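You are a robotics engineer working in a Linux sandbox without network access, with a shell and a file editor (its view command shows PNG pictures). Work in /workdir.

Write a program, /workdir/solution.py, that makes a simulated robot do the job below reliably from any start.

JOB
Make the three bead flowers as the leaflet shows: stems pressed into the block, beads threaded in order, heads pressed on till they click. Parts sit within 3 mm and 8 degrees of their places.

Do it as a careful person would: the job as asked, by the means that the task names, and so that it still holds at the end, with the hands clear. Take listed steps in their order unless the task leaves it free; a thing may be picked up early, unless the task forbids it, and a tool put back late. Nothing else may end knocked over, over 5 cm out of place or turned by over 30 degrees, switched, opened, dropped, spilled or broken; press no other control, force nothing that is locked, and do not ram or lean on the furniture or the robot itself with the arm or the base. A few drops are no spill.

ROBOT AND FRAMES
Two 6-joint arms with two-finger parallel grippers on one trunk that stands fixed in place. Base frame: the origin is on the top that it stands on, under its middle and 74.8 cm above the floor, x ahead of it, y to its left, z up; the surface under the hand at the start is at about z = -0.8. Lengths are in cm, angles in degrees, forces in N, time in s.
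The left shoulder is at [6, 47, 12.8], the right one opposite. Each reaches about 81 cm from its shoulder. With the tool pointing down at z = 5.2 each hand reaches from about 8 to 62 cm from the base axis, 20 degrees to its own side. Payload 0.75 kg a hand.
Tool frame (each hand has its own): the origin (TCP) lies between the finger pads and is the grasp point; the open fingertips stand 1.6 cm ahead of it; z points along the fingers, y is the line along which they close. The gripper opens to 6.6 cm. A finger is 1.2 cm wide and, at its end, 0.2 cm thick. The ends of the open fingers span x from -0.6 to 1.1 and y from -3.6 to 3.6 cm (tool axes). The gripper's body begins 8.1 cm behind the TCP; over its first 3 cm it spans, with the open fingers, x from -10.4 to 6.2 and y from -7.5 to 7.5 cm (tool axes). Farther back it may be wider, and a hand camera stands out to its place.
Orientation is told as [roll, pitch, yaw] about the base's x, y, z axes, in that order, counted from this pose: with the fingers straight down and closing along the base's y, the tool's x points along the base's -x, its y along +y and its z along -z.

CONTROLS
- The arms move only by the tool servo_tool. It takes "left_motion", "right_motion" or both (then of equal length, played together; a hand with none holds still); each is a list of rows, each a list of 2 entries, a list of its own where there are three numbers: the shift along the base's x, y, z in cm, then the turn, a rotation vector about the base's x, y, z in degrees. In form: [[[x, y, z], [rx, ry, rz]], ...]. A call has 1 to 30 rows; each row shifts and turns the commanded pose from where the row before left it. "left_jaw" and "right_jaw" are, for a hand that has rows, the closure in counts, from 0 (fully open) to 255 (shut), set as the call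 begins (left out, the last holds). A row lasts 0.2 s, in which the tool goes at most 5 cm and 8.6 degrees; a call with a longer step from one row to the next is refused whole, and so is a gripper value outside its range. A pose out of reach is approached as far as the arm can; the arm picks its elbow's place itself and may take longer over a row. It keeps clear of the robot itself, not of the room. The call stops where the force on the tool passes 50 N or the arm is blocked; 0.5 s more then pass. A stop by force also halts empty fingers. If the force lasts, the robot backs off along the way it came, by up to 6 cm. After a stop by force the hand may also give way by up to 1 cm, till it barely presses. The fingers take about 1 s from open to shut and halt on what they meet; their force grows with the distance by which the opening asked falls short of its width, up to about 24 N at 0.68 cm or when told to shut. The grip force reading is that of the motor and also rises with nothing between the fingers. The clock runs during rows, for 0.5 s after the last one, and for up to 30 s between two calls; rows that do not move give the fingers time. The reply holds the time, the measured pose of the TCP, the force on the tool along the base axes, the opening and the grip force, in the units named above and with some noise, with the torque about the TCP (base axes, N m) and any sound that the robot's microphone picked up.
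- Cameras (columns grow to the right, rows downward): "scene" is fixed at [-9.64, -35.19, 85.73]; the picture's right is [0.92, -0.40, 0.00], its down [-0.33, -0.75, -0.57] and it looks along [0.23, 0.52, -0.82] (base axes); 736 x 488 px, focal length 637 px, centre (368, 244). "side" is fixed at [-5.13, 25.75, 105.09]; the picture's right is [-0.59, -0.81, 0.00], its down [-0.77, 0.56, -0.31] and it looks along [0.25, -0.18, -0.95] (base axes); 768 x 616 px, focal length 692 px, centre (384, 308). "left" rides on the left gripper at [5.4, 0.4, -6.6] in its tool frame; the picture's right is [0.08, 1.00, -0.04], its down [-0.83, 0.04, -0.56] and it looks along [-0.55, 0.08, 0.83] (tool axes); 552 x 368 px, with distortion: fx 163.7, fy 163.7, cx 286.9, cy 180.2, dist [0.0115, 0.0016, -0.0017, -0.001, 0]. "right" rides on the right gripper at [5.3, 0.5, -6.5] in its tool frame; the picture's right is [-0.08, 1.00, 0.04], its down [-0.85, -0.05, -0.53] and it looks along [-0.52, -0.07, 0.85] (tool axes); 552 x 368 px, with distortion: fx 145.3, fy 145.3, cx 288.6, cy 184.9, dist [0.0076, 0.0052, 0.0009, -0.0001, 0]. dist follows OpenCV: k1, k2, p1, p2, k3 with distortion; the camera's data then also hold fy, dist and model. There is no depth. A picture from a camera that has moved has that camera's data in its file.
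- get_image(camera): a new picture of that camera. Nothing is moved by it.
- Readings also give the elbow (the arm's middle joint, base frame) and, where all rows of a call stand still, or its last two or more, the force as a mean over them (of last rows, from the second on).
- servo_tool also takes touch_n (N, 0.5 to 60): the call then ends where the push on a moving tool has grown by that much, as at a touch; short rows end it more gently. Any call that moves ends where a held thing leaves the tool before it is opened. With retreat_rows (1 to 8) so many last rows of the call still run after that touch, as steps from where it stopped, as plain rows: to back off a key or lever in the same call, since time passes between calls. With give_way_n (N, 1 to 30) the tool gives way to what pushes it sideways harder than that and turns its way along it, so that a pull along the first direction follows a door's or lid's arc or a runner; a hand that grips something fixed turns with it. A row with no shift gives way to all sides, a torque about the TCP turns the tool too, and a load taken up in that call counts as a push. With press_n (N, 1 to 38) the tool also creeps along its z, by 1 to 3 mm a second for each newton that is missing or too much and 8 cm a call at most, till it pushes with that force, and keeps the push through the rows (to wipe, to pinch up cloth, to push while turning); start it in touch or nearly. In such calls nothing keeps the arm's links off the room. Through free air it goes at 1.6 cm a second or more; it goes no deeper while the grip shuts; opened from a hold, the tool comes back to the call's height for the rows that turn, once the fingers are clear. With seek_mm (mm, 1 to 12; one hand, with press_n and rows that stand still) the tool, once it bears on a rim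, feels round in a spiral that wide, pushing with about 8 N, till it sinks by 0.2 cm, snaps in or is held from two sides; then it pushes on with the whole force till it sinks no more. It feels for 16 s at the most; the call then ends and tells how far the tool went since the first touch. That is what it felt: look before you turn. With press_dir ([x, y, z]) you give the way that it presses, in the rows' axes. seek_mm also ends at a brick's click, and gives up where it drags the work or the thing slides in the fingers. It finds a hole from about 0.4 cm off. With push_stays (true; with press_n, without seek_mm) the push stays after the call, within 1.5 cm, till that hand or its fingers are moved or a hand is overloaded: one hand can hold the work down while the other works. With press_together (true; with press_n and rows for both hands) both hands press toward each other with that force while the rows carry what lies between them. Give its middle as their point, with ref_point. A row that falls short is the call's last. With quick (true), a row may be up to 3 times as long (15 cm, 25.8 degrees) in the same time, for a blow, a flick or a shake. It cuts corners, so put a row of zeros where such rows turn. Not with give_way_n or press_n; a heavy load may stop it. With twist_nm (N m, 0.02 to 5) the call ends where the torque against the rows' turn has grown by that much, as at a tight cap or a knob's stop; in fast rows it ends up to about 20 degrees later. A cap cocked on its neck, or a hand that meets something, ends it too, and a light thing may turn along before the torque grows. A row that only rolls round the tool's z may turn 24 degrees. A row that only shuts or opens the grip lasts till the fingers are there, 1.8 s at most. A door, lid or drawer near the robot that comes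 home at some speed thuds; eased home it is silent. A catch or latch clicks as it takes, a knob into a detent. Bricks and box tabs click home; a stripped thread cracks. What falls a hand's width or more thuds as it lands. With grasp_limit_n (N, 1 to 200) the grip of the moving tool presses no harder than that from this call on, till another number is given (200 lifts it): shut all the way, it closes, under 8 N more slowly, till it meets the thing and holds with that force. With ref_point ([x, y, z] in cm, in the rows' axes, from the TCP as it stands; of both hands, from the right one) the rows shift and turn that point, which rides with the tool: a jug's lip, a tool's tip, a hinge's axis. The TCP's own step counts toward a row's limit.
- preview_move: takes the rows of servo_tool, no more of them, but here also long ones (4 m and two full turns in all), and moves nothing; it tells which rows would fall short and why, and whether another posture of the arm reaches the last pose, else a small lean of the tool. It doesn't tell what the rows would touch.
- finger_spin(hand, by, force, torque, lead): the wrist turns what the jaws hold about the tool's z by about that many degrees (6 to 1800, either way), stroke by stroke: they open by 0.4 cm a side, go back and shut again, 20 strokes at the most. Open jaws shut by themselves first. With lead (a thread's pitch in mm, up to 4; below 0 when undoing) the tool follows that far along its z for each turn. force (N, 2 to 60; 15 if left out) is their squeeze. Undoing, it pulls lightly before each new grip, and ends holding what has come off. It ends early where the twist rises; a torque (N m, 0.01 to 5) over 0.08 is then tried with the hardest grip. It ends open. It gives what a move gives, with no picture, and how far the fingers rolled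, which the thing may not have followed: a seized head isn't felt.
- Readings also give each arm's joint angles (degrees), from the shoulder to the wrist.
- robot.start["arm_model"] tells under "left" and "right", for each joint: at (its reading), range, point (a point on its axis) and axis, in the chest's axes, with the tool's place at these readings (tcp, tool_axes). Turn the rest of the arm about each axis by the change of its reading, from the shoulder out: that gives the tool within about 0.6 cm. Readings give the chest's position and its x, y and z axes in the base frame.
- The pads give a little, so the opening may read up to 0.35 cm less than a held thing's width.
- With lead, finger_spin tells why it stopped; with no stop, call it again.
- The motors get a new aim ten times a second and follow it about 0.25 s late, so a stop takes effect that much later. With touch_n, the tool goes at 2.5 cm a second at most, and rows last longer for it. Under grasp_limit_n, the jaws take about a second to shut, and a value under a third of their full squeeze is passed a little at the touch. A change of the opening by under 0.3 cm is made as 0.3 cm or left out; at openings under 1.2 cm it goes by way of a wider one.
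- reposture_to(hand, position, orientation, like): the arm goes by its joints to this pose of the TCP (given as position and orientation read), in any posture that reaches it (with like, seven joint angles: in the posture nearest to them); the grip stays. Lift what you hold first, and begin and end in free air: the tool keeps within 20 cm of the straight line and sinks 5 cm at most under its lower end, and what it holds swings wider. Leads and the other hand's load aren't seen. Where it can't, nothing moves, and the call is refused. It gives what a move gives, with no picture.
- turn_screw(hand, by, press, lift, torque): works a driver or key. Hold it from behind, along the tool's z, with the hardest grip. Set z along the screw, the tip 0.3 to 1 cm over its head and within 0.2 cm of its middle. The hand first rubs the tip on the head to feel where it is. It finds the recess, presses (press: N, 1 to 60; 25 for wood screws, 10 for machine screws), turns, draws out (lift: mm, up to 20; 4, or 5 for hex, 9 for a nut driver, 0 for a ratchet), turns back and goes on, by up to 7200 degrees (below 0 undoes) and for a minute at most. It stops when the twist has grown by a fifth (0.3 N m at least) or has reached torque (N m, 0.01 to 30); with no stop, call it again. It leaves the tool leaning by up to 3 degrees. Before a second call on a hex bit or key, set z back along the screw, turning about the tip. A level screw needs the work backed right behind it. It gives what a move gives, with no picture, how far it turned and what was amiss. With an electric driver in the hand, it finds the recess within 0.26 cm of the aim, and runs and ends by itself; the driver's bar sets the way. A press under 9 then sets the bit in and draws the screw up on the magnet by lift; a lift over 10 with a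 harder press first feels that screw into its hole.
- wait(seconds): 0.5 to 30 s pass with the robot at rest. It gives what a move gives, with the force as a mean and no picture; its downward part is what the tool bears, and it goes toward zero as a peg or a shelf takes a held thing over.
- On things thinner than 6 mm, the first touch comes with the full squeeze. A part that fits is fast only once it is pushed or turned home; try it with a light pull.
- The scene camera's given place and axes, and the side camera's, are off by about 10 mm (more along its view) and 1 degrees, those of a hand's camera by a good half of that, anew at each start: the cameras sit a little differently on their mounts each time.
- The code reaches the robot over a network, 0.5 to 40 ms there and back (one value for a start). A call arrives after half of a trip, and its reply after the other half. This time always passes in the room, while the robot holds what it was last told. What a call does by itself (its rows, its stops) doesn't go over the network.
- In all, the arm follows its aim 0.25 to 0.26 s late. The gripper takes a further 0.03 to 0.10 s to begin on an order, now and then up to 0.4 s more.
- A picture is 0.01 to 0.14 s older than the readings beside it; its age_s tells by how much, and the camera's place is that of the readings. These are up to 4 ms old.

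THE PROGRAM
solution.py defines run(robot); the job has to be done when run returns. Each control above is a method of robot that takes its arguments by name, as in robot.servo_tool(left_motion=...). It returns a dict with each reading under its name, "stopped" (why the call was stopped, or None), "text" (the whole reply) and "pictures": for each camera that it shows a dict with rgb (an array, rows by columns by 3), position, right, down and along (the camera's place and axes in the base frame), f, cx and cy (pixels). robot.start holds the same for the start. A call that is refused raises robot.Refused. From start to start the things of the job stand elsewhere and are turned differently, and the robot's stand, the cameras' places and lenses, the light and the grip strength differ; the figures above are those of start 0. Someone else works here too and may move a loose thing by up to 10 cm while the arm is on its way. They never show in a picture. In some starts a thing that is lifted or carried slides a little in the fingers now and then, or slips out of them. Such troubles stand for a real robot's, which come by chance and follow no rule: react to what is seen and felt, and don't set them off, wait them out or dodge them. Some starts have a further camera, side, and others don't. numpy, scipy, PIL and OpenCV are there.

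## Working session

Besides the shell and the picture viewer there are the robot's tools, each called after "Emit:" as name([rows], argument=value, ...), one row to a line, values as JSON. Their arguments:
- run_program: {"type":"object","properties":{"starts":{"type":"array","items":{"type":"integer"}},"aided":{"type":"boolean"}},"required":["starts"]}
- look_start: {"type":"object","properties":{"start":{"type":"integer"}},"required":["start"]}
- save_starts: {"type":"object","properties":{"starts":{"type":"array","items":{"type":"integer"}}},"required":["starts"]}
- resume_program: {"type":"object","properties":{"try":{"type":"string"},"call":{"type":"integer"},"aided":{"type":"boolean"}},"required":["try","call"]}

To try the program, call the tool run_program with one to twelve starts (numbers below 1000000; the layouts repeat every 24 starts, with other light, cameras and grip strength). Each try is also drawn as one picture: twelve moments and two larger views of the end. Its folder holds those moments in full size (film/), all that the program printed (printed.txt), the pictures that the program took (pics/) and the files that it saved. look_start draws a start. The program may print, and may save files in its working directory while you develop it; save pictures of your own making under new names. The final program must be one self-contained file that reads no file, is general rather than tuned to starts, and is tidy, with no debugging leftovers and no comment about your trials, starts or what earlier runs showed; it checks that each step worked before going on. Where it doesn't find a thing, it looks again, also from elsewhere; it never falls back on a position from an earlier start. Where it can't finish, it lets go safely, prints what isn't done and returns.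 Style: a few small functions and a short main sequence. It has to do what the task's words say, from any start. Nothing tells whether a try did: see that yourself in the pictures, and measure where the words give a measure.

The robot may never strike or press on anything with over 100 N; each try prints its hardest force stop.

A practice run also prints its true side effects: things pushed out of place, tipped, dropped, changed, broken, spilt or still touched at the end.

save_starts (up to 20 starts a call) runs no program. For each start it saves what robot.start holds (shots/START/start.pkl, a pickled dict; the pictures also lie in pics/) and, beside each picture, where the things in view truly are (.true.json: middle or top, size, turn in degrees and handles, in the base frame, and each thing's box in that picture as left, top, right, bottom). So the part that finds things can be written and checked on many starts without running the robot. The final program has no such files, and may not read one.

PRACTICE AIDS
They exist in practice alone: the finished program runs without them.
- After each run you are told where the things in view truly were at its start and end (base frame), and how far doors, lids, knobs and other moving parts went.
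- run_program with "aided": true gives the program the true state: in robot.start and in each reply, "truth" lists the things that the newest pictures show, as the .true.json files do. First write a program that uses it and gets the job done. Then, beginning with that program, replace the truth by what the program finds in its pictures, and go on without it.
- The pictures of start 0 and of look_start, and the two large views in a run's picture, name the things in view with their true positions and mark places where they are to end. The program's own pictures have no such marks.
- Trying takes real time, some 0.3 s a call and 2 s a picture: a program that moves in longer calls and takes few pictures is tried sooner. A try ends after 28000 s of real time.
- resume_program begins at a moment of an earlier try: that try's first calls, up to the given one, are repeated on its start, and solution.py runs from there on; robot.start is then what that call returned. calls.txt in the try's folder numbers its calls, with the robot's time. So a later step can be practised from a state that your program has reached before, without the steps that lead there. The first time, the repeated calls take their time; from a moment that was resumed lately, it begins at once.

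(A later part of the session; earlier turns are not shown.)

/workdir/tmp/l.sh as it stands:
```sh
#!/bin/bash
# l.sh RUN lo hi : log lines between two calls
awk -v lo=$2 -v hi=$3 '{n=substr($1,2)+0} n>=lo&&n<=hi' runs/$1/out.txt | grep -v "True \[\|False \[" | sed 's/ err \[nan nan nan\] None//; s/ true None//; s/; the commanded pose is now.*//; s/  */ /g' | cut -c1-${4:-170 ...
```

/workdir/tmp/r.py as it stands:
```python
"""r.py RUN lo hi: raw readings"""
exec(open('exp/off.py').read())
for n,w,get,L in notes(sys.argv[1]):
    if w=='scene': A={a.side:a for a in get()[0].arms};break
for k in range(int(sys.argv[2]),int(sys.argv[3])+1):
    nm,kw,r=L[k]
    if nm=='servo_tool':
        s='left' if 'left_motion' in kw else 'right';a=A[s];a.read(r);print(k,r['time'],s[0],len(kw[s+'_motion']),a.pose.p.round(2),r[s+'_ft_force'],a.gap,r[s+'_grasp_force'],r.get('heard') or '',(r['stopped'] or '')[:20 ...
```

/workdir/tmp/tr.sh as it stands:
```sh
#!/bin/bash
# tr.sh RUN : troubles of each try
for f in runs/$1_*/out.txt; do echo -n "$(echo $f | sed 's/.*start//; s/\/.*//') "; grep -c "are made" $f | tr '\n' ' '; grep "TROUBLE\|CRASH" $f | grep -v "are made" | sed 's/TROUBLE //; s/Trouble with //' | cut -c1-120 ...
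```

Emit:
run_program(starts=[204,205,206,207,208,214,219,222,238,243,246,267])

```text
start 204: the program ran to its end; ended at 1085 s after 1033 calls; force stops 0; side effects: none; picture: runs/047_start204/film.png
truly, at the start (base frame, cm): flower block middle [29.4, 23.2, 0.8], turned -97.0 degrees; round bead middle [32.6, 3.7, 0.2], turned 27.0 degrees; disc bead middle [38.0, 1.7, -0.3], turned 87.0 degrees; round bead middle [15.8, 0.5, 0.2], turned 30.0 degrees; cube bead middle [15.4, 10.4, 0.2], turned 0.0 degrees; round bead middle [24.9, 39.1, 0.2], turned 148.0 degrees; barrel bead middle [42.8, 21.9, 0.5], turned 86.0 degrees; disc bead middle [37.2, 37.3, -0.3], turned -170.0 degrees; round bead middle [45.1, 4.5, 0.2], turned 119.0 degrees; barrel bead middle [40.1, 19.2, 0.5], turned 46.0 degrees; round bead middle [31.4, 40.8, 0.2], turned 109.0 degrees; cube bead middle [28.3, 56.0, 0.2], turned -60.0 degrees; round bead middle [15.9, 24.5, 0.2], turned -17.0 degrees; short stem middle [41.7, 53.8, 4.5], turned 163.0 degrees; forget-me-not head middle [49.4, -7.1, 0.6], turned -40.0 degrees; long stem middle [53.4, 58.2, 7.0], turned -69.0 degrees
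truly, at the end (base frame, cm): flower block middle [29.2, 23.2, 0.8], turned -98.0 degrees; round bead middle [28.1, 15.8, 10.7], turned 23.0 degrees; disc bead middle [30.3, 30.6, 5.3], turned 85.0 degrees; round bead middle [28.2, 15.9, 6.4], turned 62.0 degrees; cube bead middle [28.1, 15.9, 8.5], turned 22.0 degrees; round bead middle [29.3, 23.3, 5.7], turned 103.0 degrees; barrel bead middle [29.2, 23.2, 8.2], turned 65.0 degrees; disc bead middle [29.2, 23.2, 10.2], turned 103.0 degrees; round bead middle [29.2, 23.3, 12.0], turned 104.0 degrees; barrel bead middle [28.1, 15.9, 3.9], turned -29.0 degrees; round bead middle [30.3, 30.5, 7.1], turned 109.0 degrees; cube bead middle [29.2, 23.1, 3.6], turned -136.0 degrees; round bead middle [30.3, 30.6, 3.6], turned -20.0 degrees; short stem middle [30.3, 30.6, 5.0], turned 116.0 degrees; forget-me-not head middle [30.3, 30.6, 10.1], turned -50.0 degrees; long stem middle [29.2, 23.2, 7.4], turned -126.0 degrees

start 205: the program ran to its end; ended at 996 s after 973 calls; force stops 0; side effects: none; picture: runs/047_start205/film.png
truly, at the start (base frame, cm): flower block middle [21.4, 24.1, 0.6], turned 174.0 degrees; round bead middle [19.2, 42.9, 0.1], turned -39.0 degrees; disc bead middle [42.5, 15.6, -0.4], turned -68.0 degrees; round bead middle [36.9, 34.9, 0.1], turned 109.0 degrees; cube bead middle [14.8, -0.7, 0.0], turned 121.0 degrees; round bead middle [21.2, 9.1, 0.1], turned 67.0 degrees; barrel bead middle [28.5, 9.5, 0.3], turned -89.0 degrees; disc bead middle [19.2, 35.5, -0.4], turned 165.0 degrees; round bead middle [20.7, 5.2, 0.1], turned 19.0 degrees; barrel bead middle [22.9, 52.6, 0.3], turned 165.0 degrees; round bead middle [24.2, 40.6, 0.1], turned 57.0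 degrees; cube bead middle [23.0, -6.0, 0.0], turned 49.0 degrees; round bead middle [35.5, 5.6, 0.1], turned -65.0 degrees; short stem middle [40.0, 49.2, 4.1], turned -99.0 degrees; forget-me-not head middle [27.7, 32.2, 0.5], turned -92.0 degrees; long stem middle [45.4, 50.9, 6.4], turned -72.0 degrees
truly, at the end (base frame, cm): flower block middle [21.0, 24.5, 0.6], turned 175.0 degrees; round bead middle [14.2, 25.1, 9.8], turned -105.0 degrees; disc bead middle [27.9, 23.8, 4.8], turned 32.0 degrees; round bead middle [27.8, 23.9, 6.4], turned 116.0 degrees; cube bead middle [14.1, 25.0, 7.8], turned 103.0 degrees; round bead middle [21.0, 24.4, 5.2], turned 99.0 degrees; barrel bead middle [21.1, 24.5, 7.5], turned -71.0 degrees; disc bead middle [21.1, 24.5, 9.4], turned 93.0 degrees; round bead middle [21.1, 24.5, 11.0], turned 28.0 degrees; barrel bead middle [14.2, 25.0, 3.5], turned 61.0 degrees; round bead middle [14.2, 25.1, 5.8], turned 50.0 degrees; cube bead middle [21.1, 24.5, 3.2], turned 0.0 degrees; round bead middle [27.9, 23.8, 3.2], turned -50.0 degrees; short stem middle [27.9, 23.8, 4.5], turned -140.0 degrees; forget-me-not head middle [27.9, 23.8, 9.2], turned 152.0 degrees; long stem middle [21.0, 24.5, 6.8], turned -134.0 degrees

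start 206: the program ran to its end; ended at 1074 s after 1043 calls; force stops 0; side effects: none; picture: runs/047_start206/film.png
truly, at the start (base frame, cm): flower block middle [32.9, 12.5, 1.1], turned -93.0 degrees; round bead middle [53.3, 56.2, 0.6], turned 54.0 degrees; disc bead middle [21.2, 13.5, 0.1], turned -142.0 degrees; round bead middle [9.9, -7.2, 0.6], turned -121.0 degrees; cube bead middle [42.3, 4.3, 0.5], turned 42.0 degrees; round bead middle [18.6, 50.2, 0.6], turned 73.0 degrees; barrel bead middle [21.1, 25.3, 0.8], turned 53.0 degrees; disc bead middle [40.3, 16.8, 0.1], turned 24.0 degrees; round bead middle [13.1, -13.0, 0.6], turned 66.0 degrees; barrel bead middle [52.6, -17.4, 0.8], turned 37.0 degrees; round bead middle [50.4, 40.8, 0.6], turned -47.0 degrees; cube bead middle [23.2, 1.5, 0.5], turned -28.0 degrees; round bead middle [43.1, -13.9, 0.6], turned -140.0 degrees; short stem middle [29.4, 40.8, 4.6], turned -111.0 degrees; forget-me-not head middle [41.5, 9.8, 1.0], turned 7.0 degrees; long stem middle [40.9, 40.3, 6.8], turned -92.0 degrees
truly, at the end (base frame, cm): flower block middle [33.0, 12.3, 1.1], turned -92.0 degrees; round bead middle [33.2, 19.1, 3.7], turned 106.0 degrees; disc bead middle [33.0, 12.3, 9.8], turned -138.0 degrees; round bead middle [32.7, 5.3, 6.3], turned -98.0 degrees; cube bead middle [33.0, 12.3, 3.7], turned 36.0 degrees; round bead middle [33.0, 12.3, 5.7], turned 83.0 degrees; barrel bead middle [33.0, 12.3, 8.0], turned 50.0 degrees; disc bead middle [33.3, 19.1, 5.3], turned -47.0 degrees; round bead middle [33.0, 12.3, 11.4], turned 114.0 degrees; barrel bead middle [32.6, 5.4, 4.0], turned 22.0 degrees; round bead middle [33.2, 19.1, 6.9], turned -36.0 degrees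; cube bead middle [32.7, 5.3, 8.3], turned -45.0 degrees; round bead middle [32.7, 5.3, 10.3], turned -139.0 degrees; forget-me-not head middle [33.3, 19.1, 9.7], turned -96.0 degrees; long stem middle [33.0, 12.3, 7.2], turned -132.0 degrees; tulip head middle [33.0, 12.3, 15.0], turned -64.0 degrees

start 207: the program ran to its end; ended at 1486 s after 1217 calls; force stops 0; side effects: none; picture: runs/047_start207/film.png
truly, at the start (base frame, cm): flower block middle [27.4, 7.5, 0.8], turned -114.0 degrees; round bead middle [34.6, -5.7, 0.3], turned -65.0 degrees; disc bead middle [25.2, 27.4, -0.2], turned -106.0 degrees; round bead middle [19.8, -14.2, 0.3], turned 25.0 degrees; cube bead middle [35.2, 23.9, 0.2], turned 4.0 degrees; round bead middle [41.6, -0.7, 0.3], turned 29.0 degrees; barrel bead middle [14.9, 29.0, 0.5], turned 90.0 degrees; disc bead middle [41.4, 13.3, -0.2], turned 76.0 degrees; round bead middle [43.8, 20.2, 0.3], turned -93.0 degrees; barrel bead middle [29.9, 40.9, 0.5], turned -24.0 degrees; round bead middle [17.2, 18.5, 0.3], turned -104.0 degrees; cube bead middle [36.0, 55.4, 0.2], turned 29.0 degrees; round bead middle [36.3, 4.3, 0.3], turned -37.0 degrees; short stem middle [44.4, 46.8, 4.4], turned 31.0 degrees; forget-me-not head middle [35.4, 31.5, 0.7], turned -50.0 degrees; long stem middle [55.1, 40.5, 6.8], turned -120.0 degrees
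truly, at the end (base frame, cm): flower block middle [27.6, 7.4, 0.8], turned -116.0 degrees; round bead middle [30.8, 13.7, 3.5], turned -79.0 degrees; disc bead middle [27.7, 7.3, 9.9], turned -128.0 degrees; round bead middle [24.5, 1.0, 6.2], turned -44.0 degrees; cube bead middle [24.4, 1.0, 8.2], turned 13.0 degrees; round bead middle [27.6, 7.4, 5.5], turned 46.0 degrees; barrel bead middle [27.7, 7.3, 7.9], turned 110.0 degrees; disc bead middle [30.8, 13.7, 5.2], turned 28.0 degrees; round bead middle [27.7, 7.4, 11.5], turned -83.0 degrees; barrel bead middle [24.5, 0.9, 3.8], turned -102.0 degrees; round bead middle [30.8, 13.7, 6.8], turned -91.0 degrees; cube bead middle [27.7, 7.3, 3.5], turned 80.0 degrees; round bead middle [24.5, 1.0, 10.3], turned -54.0 degrees; short stem middle [30.8, 13.8, 4.8], turned -9.0 degrees; forget-me-not head middle [30.8, 13.8, 9.7], turned -107.0 degrees; long stem middle [27.6, 7.4, 7.2], turned -157.0 degrees

start 208: the program ran to its end; ended at 891 s after 892 calls; force stops 0; side effects: none; picture: runs/047_start208/film.png
truly, at the start (base frame, cm): flower block middle [32.7, 27.2, 0.8], turned -93.0 degrees; round bead middle [29.2, 4.9, 0.2], turned 74.0 degrees; disc bead middle [41.8, 23.1, -0.2], turned -103.0 degrees; round bead middle [12.4, 23.9, 0.2], turned 12.0 degrees; cube bead middle [20.2, -0.1, 0.2], turned 63.0 degrees; round bead middle [39.7, 8.8, 0.2], turned -139.0 degrees; barrel bead middle [23.3, 11.5, 0.5], turned 86.0 degrees; disc bead middle [36.9, 47.2, -0.2], turned 46.0 degrees; round bead middle [44.4, 18.7, 0.2], turned 71.0 degrees; barrel bead middle [23.9, 17.6, 0.5], turned 109.0 degrees; round bead middle [42.2, 37.1, 0.2], turned -90.0 degrees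; cube bead middle [30.6, -3.6, 0.2], turned 99.0 degrees; round bead middle [22.3, 22.3, 0.2], turned 151.0 degrees; short stem middle [22.1, 59.8, 4.6], turned 115.0 degrees; forget-me-not head middle [24.2, 51.1, 0.7], turned 11.0 degrees; long stem middle [34.4, 56.8, 7.1], turned -103.0 degrees
truly, at the end (base frame, cm): flower block middle [32.8, 27.1, 0.8], turned -93.0 degrees; round bead middle [33.2, 34.7, 3.7], turned 73.0 degrees; disc bead middle [32.7, 27.2, 10.4], turned -101.0 degrees; round bead middle [32.5, 19.6, 6.5], turned 34.0 degrees; cube bead middle [32.4, 19.5, 8.7], turned 137.0 degrees; round bead middle [32.4, 19.5, 10.9], turned -139.0 degrees; barrel bead middle [32.8, 27.2, 8.4], turned 127.0 degrees; disc bead middle [33.2, 34.7, 5.5], turned -78.0 degrees; round bead middle [32.8, 27.1, 12.2], turned 75.0 degrees; barrel bead middle [32.4, 19.6, 4.0], turned 108.0 degrees; round bead middle [33.2, 34.6, 7.2], turned -120.0 degrees; cube bead middle [32.8, 27.1, 3.6], turned 142.0 degrees; round bead middle [32.8, 27.1, 5.8], turned 153.0 degrees; short stem middle [33.2, 34.6, 5.1], turned 77.0 degrees; forget-me-not head middle [33.2, 34.6, 10.2], turned -116.0 degrees; long stem middle [32.8, 27.1, 7.6], turned -154.0 degrees

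start 214: the program ran to its end; ended at 911 s after 902 calls; force stops 0; side effects: none; picture: runs/047_start214/film.png
truly, at the start (base frame, cm): flower block middle [28.3, 26.1, 1.6], turned -85.0 degrees; round bead middle [10.7, 32.8, 1.0], turned -6.0 degrees; disc bead middle [6.8, 24.1, 0.6], turned -140.0 degrees; round bead middle [31.7, -0.2, 1.0], turned 7.0 degrees; cube bead middle [17.4, 1.0, 1.0], turned -65.0 degrees; round bead middle [12.3, 18.2, 1.0], turned 89.0 degrees; barrel bead middle [18.1, 8.2, 1.3], turned 154.0 degrees; disc bead middle [29.5, 42.9, 0.6], turned -101.0 degrees; round bead middle [29.2, 11.7, 1.0], turned -53.0 degrees; barrel bead middle [4.7, 30.8, 1.3], turned -178.0 degrees; round bead middle [37.0, 28.3, 1.0], turned -74.0 degrees; cube bead middle [15.8, 29.4, 1.0], turned -140.0 degrees; round bead middle [15.8, 37.2, 1.0], turned 30.0 degrees; short stem middle [22.7, 62.0, 5.0], turned 100.0 degrees; forget-me-not head middle [25.8, 49.0, 1.4], turned -114.0 degrees; long stem middle [34.3, 61.1, 7.3], turned -94.0 degrees
truly, at the end (base frame, cm): flower block middle [28.7, 26.1, 1.6], turned -85.0 degrees; round bead middle [28.7, 26.1, 6.1], turned 25.0 degrees; disc bead middle [28.6, 26.0, 10.3], turned -103.0 degrees; round bead middle [29.3, 19.1, 6.7], turned 24.0 degrees; cube bead middle [29.3, 19.1, 8.7], turned -46.0 degrees; round bead middle [28.1, 32.9, 4.2], turned 133.0 degrees; barrel bead middle [28.6, 26.1, 8.4], turned -157.0 degrees; disc bead middle [28.1, 33.0, 5.8], turned -100.0 degrees; round bead middle [28.6, 26.0, 11.9], turned -44.0 degrees; barrel bead middle [29.2, 19.2, 4.4], turned -122.0 degrees; round bead middle [28.2, 32.9, 7.4], turned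 -73.0 degrees; cube bead middle [28.8, 26.1, 4.1], turned -116.0 degrees; round bead middle [29.3, 19.2, 10.7], turned 61.0 degrees; short stem middle [28.1, 32.9, 5.4], turned 119.0 degrees; forget-me-not head middle [28.1, 32.9, 10.2], turned 180.0 degrees; long stem middle [28.7, 26.1, 7.7], turned 171.0 degrees

start 219: the program ran to its end; ended at 889 s after 894 calls; force stops 0; side effects: none; picture: runs/047_start219/film.png
truly, at the start (base frame, cm): flower block middle [36.2, 21.4, 0.9], turned 168.0 degrees; round bead middle [40.3, 40.3, 0.3], turned 8.0 degrees; disc bead middle [18.4, 3.7, -0.2], turned -74.0 degrees; round bead middle [46.2, -1.4, 0.3], turned 96.0 degrees; cube bead middle [37.3, -7.8, 0.2], turned 119.0 degrees; round bead middle [26.2, 11.4, 0.3], turned 149.0 degrees; barrel bead middle [10.8, -5.4, 0.5], turned 93.0 degrees; disc bead middle [18.2, 60.7, -0.2], turned -39.0 degrees; round bead middle [23.9, 40.8, 0.3], turned 11.0 degrees; barrel bead middle [7.5, 29.3, 0.5], turned 154.0 degrees; round bead middle [17.2, 13.1, 0.3], turned 142.0 degrees; cube bead middle [38.7, 12.4, 0.2], turned 10.0 degrees; round bead middle [30.9, 33.0, 0.3], turned -64.0 degrees; short stem middle [29.8, 55.5, 4.6], turned -80.0 degrees; forget-me-not head middle [36.4, 47.1, 0.7], turned -136.0 degrees; long stem middle [41.2, 61.9, 7.1], turned -60.0 degrees
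truly, at the end (base frame, cm): flower block middle [36.4, 21.3, 0.9], turned 169.0 degrees; round bead middle [43.7, 19.8, 3.7], turned 2.0 degrees; disc bead middle [36.4, 21.3, 10.4], turned -32.0 degrees; round bead middle [43.7, 19.8, 7.2], turned 41.0 degrees; cube bead middle [29.1, 22.8, 8.6], turned 126.0 degrees; round bead middle [29.0, 22.7, 10.8], turned 162.0 degrees; barrel bead middle [36.4, 21.2, 8.3], turned 128.0 degrees; disc bead middle [43.7, 19.8, 5.4], turned -118.0 degrees; round bead middle [36.4, 21.3, 12.1], turned -51.0 degrees; barrel bead middle [29.0, 22.8, 4.0], turned -152.0 degrees; round bead middle [29.1, 22.8, 6.5], turned 170.0 degrees; cube bead middle [36.4, 21.3, 3.6], turned 53.0 degrees; round bead middle [36.3, 21.3, 5.8], turned -152.0 degrees; short stem middle [43.7, 19.8, 5.1], turned -143.0 degrees; forget-me-not head middle [43.7, 19.8, 10.2], turned -153.0 degrees; long stem middle [36.4, 21.3, 7.5], turned -59.0 degrees

start 222: the program ran to its end; ended at 1101 s after 1061 calls; force stops 0; side effects: none; picture: runs/047_start222/film.png
truly, at the start (base frame, cm): flower block middle [29.5, 16.5, 1.3], turned 162.0 degrees; round bead middle [56.2, 38.2, 0.7], turned -53.0 degrees; disc bead middle [11.9, 1.0, 0.3], turned 31.0 degrees; round bead middle [27.0, 42.1, 0.7], turned -93.0 degrees; cube bead middle [31.3, -15.0, 0.7], turned 156.0 degrees; round bead middle [35.9, -6.4, 0.7], turned 144.0 degrees; barrel bead middle [11.1, 35.0, 1.0], turned 50.0 degrees; disc bead middle [19.8, 32.8, 0.3], turned -178.0 degrees; round bead middle [19.0, -7.5, 0.7], turned -146.0 degrees; barrel bead middle [26.1, 1.8, 1.0], turned -36.0 degrees; round bead middle [10.5, -4.1, 0.7],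 turned -2.0 degrees; cube bead middle [42.7, -12.7, 0.7], turned 79.0 degrees; round bead middle [34.2, -10.9, 0.7], turned -171.0 degrees; short stem middle [31.4, 54.6, 5.0], turned 105.0 degrees; forget-me-not head middle [43.7, 27.2, 1.2], turned -10.0 degrees; long stem middle [37.2, 52.6, 7.5], turned -108.0 degrees
truly, at the end (base frame, cm): flower block middle [29.5, 16.6, 1.3], turned 162.0 degrees; round bead middle [36.5, 14.3, 4.1], turned -163.0 degrees; disc bead middle [29.6, 16.6, 10.7], turned 17.0 degrees; round bead middle [36.5, 14.3, 7.6], turned -122.0 degrees; cube bead middle [29.5, 16.5, 4.1], turned 114.0 degrees; round bead middle [22.4, 18.9, 11.2], turned 158.0 degrees; barrel bead middle [29.4, 16.6, 8.7], turned 38.0 degrees; disc bead middle [36.5, 14.3, 5.8], turned -173.0 degrees; round bead middle [29.4, 16.6, 12.4], turned -124.0 degrees; barrel bead middle [22.5, 18.8, 4.4], turned -43.0 degrees; round bead middle [22.5, 18.8, 6.9], turned 12.0 degrees; cube bead middle [22.5, 18.8, 9.0], turned -149.0 degrees; round bead middle [29.4, 16.5, 6.2], turned -113.0 degrees; forget-me-not head middle [36.5, 14.3, 10.5], turned -33.0 degrees; long stem middle [29.5, 16.6, 7.9], turned -106.0 degrees; tulip head middle [29.5, 16.6, 16.3], turned -32.0 degrees

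start 238: the program ran to its end; ended at 1020 s after 1079 calls; force stops 0; side effects: none; picture: runs/047_start238/film.png
truly, at the start (base frame, cm): flower block middle [28.3, 26.2, 1.6], turned -85.0 degrees; round bead middle [10.7, 32.8, 1.0], turned -6.0 degrees; disc bead middle [6.7, 24.1, 0.6], turned -140.0 degrees; round bead middle [31.7, -0.1, 1.0], turned 7.0 degrees; cube bead middle [17.4, 1.0, 1.0], turned -65.0 degrees; round bead middle [12.3, 18.2, 1.0], turned 89.0 degrees; barrel bead middle [18.1, 8.2, 1.3], turned 154.0 degrees; disc bead middle [29.5, 42.9, 0.6], turned -101.0 degrees; round bead middle [29.2, 11.7, 1.0], turned -53.0 degrees; barrel bead middle [4.6, 30.8, 1.3], turned -178.0 degrees; round bead middle [37.0, 28.3, 1.0], turned -74.0 degrees; cube bead middle [15.7, 29.4, 1.0], turned -140.0 degrees; round bead middle [15.8, 37.3, 1.0], turned 30.0 degrees; short stem middle [22.7, 62.0, 5.0], turned 100.0 degrees; forget-me-not head middle [25.8, 49.0, 1.4], turned -114.0 degrees; long stem middle [34.3, 61.1, 7.3], turned -94.0 degrees
truly, at the end (base frame, cm): flower block middle [28.3, 26.2, 1.6], turned -85.0 degrees; round bead middle [28.9, 19.3, 10.7], turned 8.0 degrees; disc bead middle [28.2, 26.2, 10.3], turned -112.0 degrees; round bead middle [28.9, 19.3, 6.7], turned 29.0 degrees; cube bead middle [28.9, 19.2, 8.7], turned -53.0 degrees; round bead middle [27.7, 33.0, 4.2], turned 118.0 degrees; barrel bead middle [28.2, 26.2, 8.4], turned -160.0 degrees; disc bead middle [27.7, 33.0, 5.8], turned -98.0 degrees; round bead middle [28.2, 26.2, 11.9], turned -25.0 degrees; barrel bead middle [28.9, 19.3, 4.4], turned -137.0 degrees; round bead middle [27.7, 33.1, 7.4], turned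 -64.0 degrees; cube bead middle [28.3, 26.2, 4.1], turned -132.0 degrees; round bead middle [28.3, 26.2, 6.1], turned 73.0 degrees; short stem middle [27.6, 33.0, 5.4], turned 116.0 degrees; forget-me-not head middle [27.6, 33.0, 10.2], turned 179.0 degrees; long stem middle [28.3, 26.2, 7.7], turned -151.0 degrees

start 243: the program ran to its end; ended at 1081 s after 1107 calls; force stops 0; side effects: none; picture: runs/047_start243/film.png
truly, at the start (base frame, cm): flower block middle [36.2, 21.4, 0.9], turned 168.0 degrees; round bead middle [40.3, 40.3, 0.3], turned 8.0 degrees; disc bead middle [18.4, 3.7, -0.2], turned -74.0 degrees; round bead middle [46.2, -1.4, 0.3], turned 96.0 degrees; cube bead middle [37.3, -7.8, 0.2], turned 119.0 degrees; round bead middle [26.2, 11.4, 0.3], turned 149.0 degrees; barrel bead middle [10.8, -5.4, 0.5], turned 93.0 degrees; disc bead middle [18.2, 60.7, -0.2], turned -39.0 degrees; round bead middle [23.9, 40.8, 0.3], turned 11.0 degrees; barrel bead middle [7.5, 29.3, 0.5], turned 154.0 degrees; round bead middle [17.2, 13.1, 0.3], turned 142.0 degrees; cube bead middle [38.7, 12.4, 0.2], turned 10.0 degrees; round bead middle [30.9, 33.0, 0.3], turned -64.0 degrees; short stem middle [29.8, 55.5, 4.6], turned -80.0 degrees; forget-me-not head middle [36.4, 47.1, 0.7], turned -136.0 degrees; long stem middle [41.2, 61.9, 7.1], turned -60.0 degrees
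truly, at the end (base frame, cm): flower block middle [36.0, 21.1, 0.9], turned 170.0 degrees; round bead middle [36.1, 21.1, 5.8], turned -18.0 degrees; disc bead middle [43.4, 19.8, 5.4], turned -30.0 degrees; round bead middle [43.4, 19.8, 7.2], turned -129.0 degrees; cube bead middle [28.7, 22.5, 8.6], turned 130.0 degrees; round bead middle [28.7, 22.5, 10.8], turned 160.0 degrees; barrel bead middle [36.0, 21.2, 8.3], turned 118.0 degrees; disc bead middle [36.0, 21.2, 10.4], turned -37.0 degrees; round bead middle [36.1, 21.1, 12.1], turned -49.0 degrees; barrel bead middle [28.7, 22.4, 4.0], turned -149.0 degrees; round bead middle [28.7, 22.5, 6.5], turned 152.0 degrees; cube bead middle [36.0, 21.1, 3.6], turned 56.0 degrees; round bead middle [43.5, 19.8, 3.7], turned -94.0 degrees; short stem middle [43.4, 19.8, 5.1], turned -149.0 degrees; forget-me-not head middle [43.4, 19.8, 10.2], turned -160.0 degrees; long stem middle [36.0, 21.1, 7.5], turned -59.0 degrees

start 246: the program ran to its end; ended at 936 s after 943 calls; force stops 0; side effects: none; picture: runs/047_start246/film.png
truly, at the start (base frame, cm): flower block middle [29.5, 16.5, 1.3], turned 162.0 degrees; round bead middle [56.2, 38.2, 0.7], turned -53.0 degrees; disc bead middle [11.9, 1.0, 0.3], turned 31.0 degrees; round bead middle [27.0, 42.1, 0.7], turned -93.0 degrees; cube bead middle [31.3, -15.0, 0.7], turned 156.0 degrees; round bead middle [35.9, -6.4, 0.7], turned 144.0 degrees; barrel bead middle [11.1, 35.0, 1.0], turned 50.0 degrees; disc bead middle [19.8, 32.8, 0.3], turned -178.0 degrees; round bead middle [19.0, -7.5, 0.7], turned -146.0 degrees; barrel bead middle [26.1, 1.8, 1.0], turned -36.0 degrees; round bead middle [10.5, -4.1, 0.7],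 turned -2.0 degrees; cube bead middle [42.7, -12.7, 0.7], turned 79.0 degrees; round bead middle [34.2, -10.9, 0.7], turned -171.0 degrees; short stem middle [31.4, 54.6, 5.0], turned 105.0 degrees; forget-me-not head middle [43.7, 27.2, 1.2], turned -10.0 degrees; long stem middle [37.2, 52.6, 7.5], turned -108.0 degrees
truly, at the end (base frame, cm): flower block middle [29.6, 16.0, 1.3], turned 162.0 degrees; round bead middle [22.6, 18.2, 11.2], turned 168.0 degrees; disc bead middle [29.6, 16.0, 10.7], turned 24.0 degrees; round bead middle [36.7, 13.8, 7.6], turned -129.0 degrees; cube bead middle [29.7, 16.0, 4.1], turned -149.0 degrees; round bead middle [36.7, 13.8, 4.1], turned 102.0 degrees; barrel bead middle [29.6, 16.0, 8.7], turned 34.0 degrees; disc bead middle [36.6, 13.8, 5.8], turned -152.0 degrees; round bead middle [29.7, 16.0, 12.4], turned -123.0 degrees; barrel bead middle [22.6, 18.2, 4.4], turned -36.0 degrees; round bead middle [22.6, 18.2, 6.9], turned -15.0 degrees; cube bead middle [22.6, 18.2, 9.0], turned -155.0 degrees; round bead middle [29.6, 16.0, 6.2], turned -175.0 degrees; short stem middle [36.7, 13.7, 5.5], turned 127.0 degrees; forget-me-not head middle [36.7, 13.7, 10.5], turned -29.0 degrees; long stem middle [29.6, 16.0, 7.9], turned -107.0 degrees

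start 267: the program ran to its end; ended at 897 s after 906 calls; force stops 0; side effects: none; picture: runs/047_start267/film.png
truly, at the start (base frame, cm): flower block middle [36.2, 21.4, 0.9], turned 168.0 degrees; round bead middle [40.3, 40.3, 0.3], turned 8.0 degrees; disc bead middle [18.4, 3.7, -0.2], turned -73.0 degrees; round bead middle [46.2, -1.3, 0.3], turned 96.0 degrees; cube bead middle [37.3, -7.8, 0.2], turned 119.0 degrees; round bead middle [26.2, 11.4, 0.3], turned 149.0 degrees; barrel bead middle [10.8, -5.4, 0.5], turned 93.0 degrees; disc bead middle [18.2, 60.7, -0.2], turned -39.0 degrees; round bead middle [23.9, 40.8, 0.3], turned 11.0 degrees; barrel bead middle [7.5, 29.3, 0.5], turned 154.0 degrees; round bead middle [17.2, 13.1, 0.3], turned 142.0 degrees; cube bead middle [38.7, 12.4, 0.2], turned 10.0 degrees; round bead middle [30.8, 33.0, 0.3], turned -64.0 degrees; short stem middle [29.8, 55.5, 4.6], turned -80.0 degrees; forget-me-not head middle [36.3, 47.1, 0.7], turned -136.0 degrees; long stem middle [41.2, 61.9, 7.1], turned -60.0 degrees
truly, at the end (base frame, cm): flower block middle [36.3, 21.0, 0.9], turned 169.0 degrees; round bead middle [43.7, 19.7, 3.7], turned -12.0 degrees; disc bead middle [36.3, 21.1, 10.4], turned -30.0 degrees; round bead middle [29.0, 22.4, 6.5], turned 123.0 degrees; cube bead middle [28.9, 22.3, 8.6], turned 127.0 degrees; round bead middle [36.3, 21.0, 5.8], turned 152.0 degrees; barrel bead middle [36.3, 21.1, 8.3], turned 101.0 degrees; disc bead middle [43.7, 19.7, 5.4], turned -115.0 degrees; round bead middle [36.4, 21.1, 12.1], turned 27.0 degrees; barrel bead middle [29.0, 22.4, 4.0], turned -150.0 degrees; round bead middle [43.7, 19.7, 7.2], turned 179.0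 degrees; cube bead middle [36.3, 21.1, 3.6], turned 46.0 degrees; round bead middle [28.9, 22.4, 10.8], turned -141.0 degrees; short stem middle [43.7, 19.7, 5.1], turned -157.0 degrees; forget-me-not head middle [43.7, 19.7, 10.2], turned -172.0 degrees; long stem middle [36.3, 21.0, 7.5], turned -59.0 degrees
```

```bash
cd /workdir && sh tmp/tr.sh 047
```

```text
204 1 [772 759s] the blue head: the blue head is no longer where it was
205 1 [548 547s] the purple bead: the purple bead is no longer where it was
206 1 [400 411s] the teal bead: the teal bead is no longer where it was
207 1 [793 798s] the white head: something is in the hand's way
[854 910s] the white head: something is in the hand's way
[917 1020s] the white head: something is in the hand's way
[978 1135s] the white head: something is in the hand's way
[1041 1254s] the white head: something is in the hand's way
208 1 
214 1 
219 1 
222 1 [624 642s] the green bead: the green bead is no longer where it was
238 1 
243 1 [309 313s] the pink bead: the pink bead is no longer where it was
246 1 
267 1 
```

```bash
cd /workdir && sh tmp/l.sh 047_start207 770 800; python tmp/r.py 047_start207 786 796
```

```text
[772 768s] OVER (0, 0) col [-0. 0.03] miss [-0.01 -0.06 0.38]
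[776 771s] probe 0.07/1 -0.24/0 -0.57/-0 -0.92/-1
[777 772s] press 6.00 3.90 [0.02 0.11 0.02]
[778 773s] press 10.00 12.10 [ 0.08 0.07 -0.02]
[779 774s] !! ['heard: snap']
[779 774s] press 14.00 16.50 [ 0.05 0.04 -0.11]
[780 775s] in [ 0.04 -0.09 -0.1 ] push -1.70 gap 4.35
[782 778s] MOVE white head right mount 4.90 [ 15.56 -20.09 2.28] 10 -> [23.62 0.88 14.97] 10
[790 789s] see 3 moved [-0.08 0.33 0. ] lean 0.02 cert 0.39
[790 789s] other 0.01 -22.76 0.40
[793 798s] TROUBLE Trouble with the white head: something is in the hand's way
787 787.9 r 3 [ 16.79 -17.     7.  ] [-2.0, -3.2, -0.4] 6.58 0.0  
789 789.3 r 2 [ 15.57 -20.18   7.17] [0.1, 4.0, 0.5] 6.58 0.1  
791 796.3 r 2 [ 15.56 -19.82   3.84] [1.2, 0.8, 1.8] 6.58 0.0  
792 797.0 r 1 [ 15.45 -19.66   3.71] [0.0, -1.8, 10.5] 6.58 0.0  
793 798.0 r 2 [ 15.38 -19.7    3.71] [2.0, 2.7, -1.3] 6.58 0.0  
794 799.1 r 3 [ 15.38 -19.7    3.71] [1.2, 2.0, -0.9] 6.58 0.0  
795 800.6 r 5 [ 15.26 -19.76   9.58] [0.8, 0.0, -2.6] 6.58 0.0  
```

```bash
cd /workdir && wc -l src/* && cat src/a_arm.py
```

```text
  302 src/a_arm.py
  210 src/b_view.py
   79 src/c_cal.py
  154 src/d_parts.py
  135 src/e_survey.py
  327 src/f_scene.py
  298 src/g_plan.py
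  231 src/h_act.py
  167 src/i_main.py
 1903 total
"""Builds the three bead flowers. Lengths are in cm, angles in degrees, forces in N."""
import copy
import functools
import itertools
import time
from dataclasses import dataclass, field, replace

import cv2
import numpy as np
from scipy import ndimage
from scipy.spatial.transform import Rotation

X, Y, Z = np.eye(3)
DOWN = np.diag([-1.0, 1.0, -1.0])
RANDOM = np.random.default_rng(0)


class Failed(Exception):
    """A step did not work out."""


# ---------------------------------------------------------------- geometry

def norm(v):
    return np.linalg.norm(v, axis=-1)


def unit(v):
    return v / np.maximum(norm(v), 1e-9)[..., None]


def flat(v):
    return v * [1, 1, 0]


def turn(vector):
    """Rotation matrix of a rotation vector."""
    return cv2.Rodrigues(np.radians(vector))[0]


def turn_between(start, end):
    return Rotation.from_matrix(end @ start.T).as_rotvec(degrees=True)


def angle(a, b):
    return np.degrees(np.arctan2(max((a @ a) * (b @ b) - (a @ b) ** 2, 0) ** 0.5, a @ b))


def swing(a, b):
    """The smallest rotation that takes direction a to direction b."""
    return turn(unit(np.cross(a, b)) * angle(a, b))


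def heading(v):
    return np.degrees(np.arctan2(v[1], v[0]))


def circle(count):
    t = np.linspace(0, 2 * np.pi, count, endpoint=False)
    return np.c_[np.cos(t), np.sin(t), 0 * t]


def lattice(*axes):
    return np.stack(np.meshgrid(*axes, indexing="ij"), -1).reshape(-1, len(axes)).astype(float)


def damped_solve(matrix, target, damping=0.06):
    return np.linalg.solve(matrix.T @ matrix + damping**2 * np.eye(matrix.shape[1]), matrix.T @ target)


@dataclass
class Pose:
    p: np.ndarray
    R: np.ndarray = field(default_factory=lambda: np.eye(3))

    def __call__(self, points):
        return self.p + np.asarray(points) @ self.R.T

    def __mul__(self, other):
        return Pose(self(other.p), self.R @ other.R)

    def __add__(self, shift):
        return Pose(self.p + shift, self.R)

    @property
    def inv(self):
        return Pose(-self.p @ self.R, self.R.T)

    @property
    def axis(self):
        return self.R[:, 2]

    def towards(self, other, share):
        return Pose(self.p + share * (other.p - self.p), turn(share * turn_between(self.R, other.R)) @ self.R)


@dataclass(eq=False)
class Solid:
    """A box whose upright edges may be rounded."""
    pose: Pose
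    half: np.ndarray
    rounding: float = 0.0

    @property
    def points(self):
        corners = lattice(*[np.linspace(-1, 1, 5)] * 3) * (self.half - self.rounding * (X + Y))
        return self.pose((corners[:, None] + self.rounding * circle(8)).reshape(-1, 3))

    def distance(self, points):
        x, y, z = np.moveaxis(abs((points - self.pose.p) @ self.pose.R) - self.half, -1, 0)
        return corner_distance(corner_distance(x + self.rounding, y + self.rounding) - self.rounding, z)


def corner_distance(a, b):
    return np.hypot(np.maximum(a, 0), np.maximum(b, 0)) + np.minimum(np.maximum(a, b), 0)


# ---------------------------------------------------------------- arms

UPPER_ARM, FOREARM, HAND = np.array([5.955, 0, 30]), 30.0, 19.98
FULL_GAP, EMPTY_GAP, FINGERTIP = 6.6, 0.2, 1.6
JOINTS = [0, 1, 3, 4, 5, 6]
STIFFNESS = np.radians([43, 265, 227, 78, 37, 10]) * 100   # N cm for each degree
FRICTION = np.array([0.35, 0.45, 0.3, 0.05, 0.1, 0.1])     # degrees by which a joint trails its aim
SAG, SAG_PER_CM = np.array([0, 0, 0.25, 0, 0.15, 0]), np.array([0, 0.025, 0, 0, 0, 0])
ROW_LIMITS, SINK_STEP = np.array([4.5, 8.3]), 0.4
TOUCH = 8   # an upward force that friction in the joints does not explain


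class Arm:
    """One arm. Poses are true poses: the calibrated joint offsets are taken into account."""
    heard = ""   # what the robot's microphone picked up since the last part was offered to a flower

    def __init__(self, robot, side):
        model = robot.start["arm_model"][side]
        self.robot, self.side = robot, side
        self.sign = model["axis"][0][2]
        self.shoulder = np.add(model["point"][1], robot.start["chest position"])
        self.limits = np.array(model["range"])[JOINTS]
        self.offsets, self.balance = np.zeros(6), np.ones(3)
        self.load = None   # the part in the fingers, placed in the tool's frame
        self.read(robot.start)
        self.forget_aim()
        self.mount = self.told_mount = self.pose.inv * camera_pose(robot.start["pictures"][side])

    def links(self, q):
        """Frames at the shoulder, the elbow, the wrist and the TCP."""
        upper = Pose(self.shoulder, turn(Z * self.sign * q[0]) @ turn(Y * q[1]))
        fore = upper * Pose(UPPER_ARM, turn(Y * q[2]))
        wrist = fore * Pose(Z * FOREARM, turn(Z * self.sign * q[3]) @ turn(Y * q[4]))
        return upper, fore, wrist, wrist * Pose(Z * HAND, turn(Z * self.sign * q[5]))

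    def tool(self, q):
        return self.links(q)[3]

    def jacobian(self, q):
        """Shift and turn of the tool for one degree of each joint."""
        upper, fore, wrist, tool = self.links(q)
        axes = np.array([self.sign * Z, upper.R[:, 1], fore.R[:, 1],
                         self.sign * fore.axis, wrist.R[:, 1], self.sign * tool.axis])
        levers = tool.p - np.array([upper.p, upper.p, fore.p, wrist.p, wrist.p, wrist.p])
        return np.c_[np.radians(np.cross(axes, levers)), axes].T

    def joints_for(self, pose, spare=1.0):
        """Joint angles for a tool pose, or None where it is out of reach."""
        reach = pose.p - HAND * pose.axis - self.shoulder
        span, upper = norm(reach), norm(UPPER_ARM)
        if not 8 < span < upper + FOREARM - 0.5 - 0.1 * spare:
            return None
        lean = angle(reach, Z) - np.degrees(np.arccos((span**2 + upper**2 - FOREARM**2) / (2 * span * upper)))
        fore = angle(reach, Z) + np.degrees(np.arccos((span**2 + FOREARM**2 - upper**2) / (2 * span * FOREARM)))
        lean -= angle(UPPER_ARM, Z)
        w = (turn(Z * heading(reach)) @ turn(Y * fore)).T @ pose.R
        q = np.array([self.sign * heading(reach), lean, fore - lean, self.sign * heading(w[:, 2]),
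                      angle(w[:, 2], Z), self.sign * heading([-w[2, 0], w[2, 1]])])
        inside = np.all((q - self.offsets > self.limits[:, 0] + spare) & (q - self.offsets < self.limits[:, 1] - spare))
        return q if inside and q[4] > 8 + spare and abs(q[3]) < 110 else None

    @property
    def joints(self):
        return self.q + self.offsets

    @property
    def pose(self):
        return self.tool(self.joints)

    def sharpened(self, q, told):
        """Rounded joint readings, made finer by the reading of the tool's pose."""
        rough, weights = self.tool(q), np.repeat([20.0, 3.0], 3)
        miss = np.r_[told.p - rough.p, turn_between(rough.R, told.R)]
        return q + damped_solve(self.jacobian(q) * weights[:, None], miss * weights, 1)

    def read(self, reply):
        def get(name):
            return np.array(reply[f"{self.side}_{name}"])
        told = Pose(get("position"), Rotation.from_euler("xyz", get("orientation"), degrees=True).as_matrix() @ DOWN)
        self.q = self.sharpened(get("joint angles")[JOINTS], told)
        self.gap, self.push = float(get("finger_gap")), get("ft_force")[2]
        Arm.heard += str(reply.get("heard") or "")

    def forget_aim(self):
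        self.aim, self.goal, self.way, self.lead = self.q, self.joints, np.zeros(6), np.zeros(6)

    def sync(self):
        """Makes the pose that the motors aim at equal to the present one, and thereby known."""
        pose = self.tool(self.q)
        self.forget_aim()
        self.read(self.robot.reposture_to(
            hand=self.side, position=pose.p.tolist(), like=np.insert(self.q, 2, 0).tolist(),
            orientation=Rotation.from_matrix(pose.R @ DOWN).as_euler("xyz", degrees=True).tolist()))

    def rows_to(self, q):
        """Rows that turn the joints evenly to q, aiming beyond it by their friction and sag."""
        self.way = np.clip(self.way + (q - self.goal) / 0.04, -1, 1)
        sag = SAG + SAG_PER_CM * norm(flat(self.links(q)[2].p - self.shoulder))
        start, self.aim, self.goal = self.aim, q - self.offsets + self.lead + FRICTION * self.way - sag, q
        count = 1
        while True:
            poses = [self.tool(between) for between in np.linspace(start, self.aim, count + 1)]
            rows = np.array([[b.p - a.p, turn_between(a.R, b.R)] for a, b in zip(poses, poses[1:])])
            load = np.max(norm(rows) / ROW_LIMITS)
            if load <= 1:
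                return rows.tolist()
            count = int(np.ceil(count * load))

    def play(self, path, gap=None):
        """Sends the joints through a list of postures; gap sets the opening of the fingers first."""
        jaw = {} if gap is None else {f"{self.side}_jaw": int(np.clip(255 * (1 - gap / FULL_GAP), 0, 255))}
        rows = [row for q in path for row in self.rows_to(q)]
        for first in range(0, len(rows), 30):
            reply = self.robot.servo_tool(**{f"{self.side}_motion": rows[first:first + 30]}, **jaw)
            self.read(reply)
            if reply["stopped"] or "would meet" in reply["text"]:
                self.forget_aim()
                raise Failed(reply["stopped"] or "the robot is in its own way")

    def grip(self, gap):
        self.play([self.goal] * 3, gap)

    def postures(self, start, end, step):
        """Joint angles along a straight line of the tool; None for those out of reach."""
        count = int(max(norm(end.p - start.p), norm(turn_between(start.R, end.R)) / 2) / step) + 1
        return [self.joints_for(start.towards(end, (i + 1) / count), 0) for i in range(count)]

    def reachable(self, path):
        if any(q is None for q in path):
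            raise Failed(f"out of the {self.side} arm's reach")
        return path

    def line(self, pose, step=3.0):
        self.play(self.reachable(self.postures(self.tool(self.goal), pose, step)))

    def steer(self, point, goal, gain=0.7):
        """Learns by how much a point of the tool misses its place. The wrist, which sticks least, mends it sideways."""
        pose, jacobian = self.pose, self.jacobian(self.joints)
        miss = np.clip(goal(point) - pose(point), -0.7, 0.7) * gain
        moves = jacobian[:3] + np.cross(np.radians(jacobian[3:].T), pose.R @ point).T
        self.lead = self.lead + damped_solve(jacobian, [0, 0, 0.7 * miss[2], 0, 0, 0])
        self.lead[3:5] += damped_solve(moves[:2, 3:5], miss[:2])

    def sink(self, pose, point):
        """Comes down onto a pose in short steps, so that no joint sticks or reverses. A touch ends it and is eased."""
        for left in range(4, -1, -1):
            self.line(pose + left * SINK_STEP * Z, 2)
            if self.push > TOUCH:
                self.press(pose, 2)
                break
            if left:
                self.steer(point, self.tool(self.goal))
        if self.pose.p[2] > pose.p[2] + 1.2:
            raise Failed("something is in the hand's way")

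    def probe(self, pose, depth):
        """Goes gently down from a pose, and tells how far the tool got before something resisted."""
        idle = self.push
        DEV["probe"] = []  #DEV
        for step in np.arange(0.1, depth, 0.3):
            self.line(pose + -step * Z)
            DEV["probe"].append(f"{self.pose.p[2] - pose.p[2]:.2f}/{self.push - idle:.0f}")  #DEV
            if self.push - idle > 4.5:
                say("      probe", *DEV["probe"])  #DEV
                return pose.p[2] - self.pose.p[2]
        say("      probe", *DEV["probe"])  #DEV
        return np.inf

    def press(self, pose, force):
        """Bends the soft joints just so far that the tool pushes straight down through a pose with that force."""
        pose += Z * (self.pose.p - pose.p)
        self.steer(FINGERTIP * Z, pose)
        q = self.reachable([self.joints_for(pose, 0)])[0]
        q = q + np.degrees(self.jacobian(q)[2] * -force) / STIFFNESS
        self.play(np.linspace(self.goal, q, 3)[1:])


def tool_pose(position, yaw, tilt):
    """The tool with its camera looking towards the yaw and its fingers tilted that way from straight down."""
    return Pose(np.array(position, float), turn(Z * yaw) @ turn(-Y * tilt) @ DOWN)


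def camera_pose(picture):
    axes = np.stack([picture[name] for name in ("right", "down", "along")], 1)
    return Pose(np.array(picture["position"], float), Rotation.from_matrix(axes).as_matrix())
```

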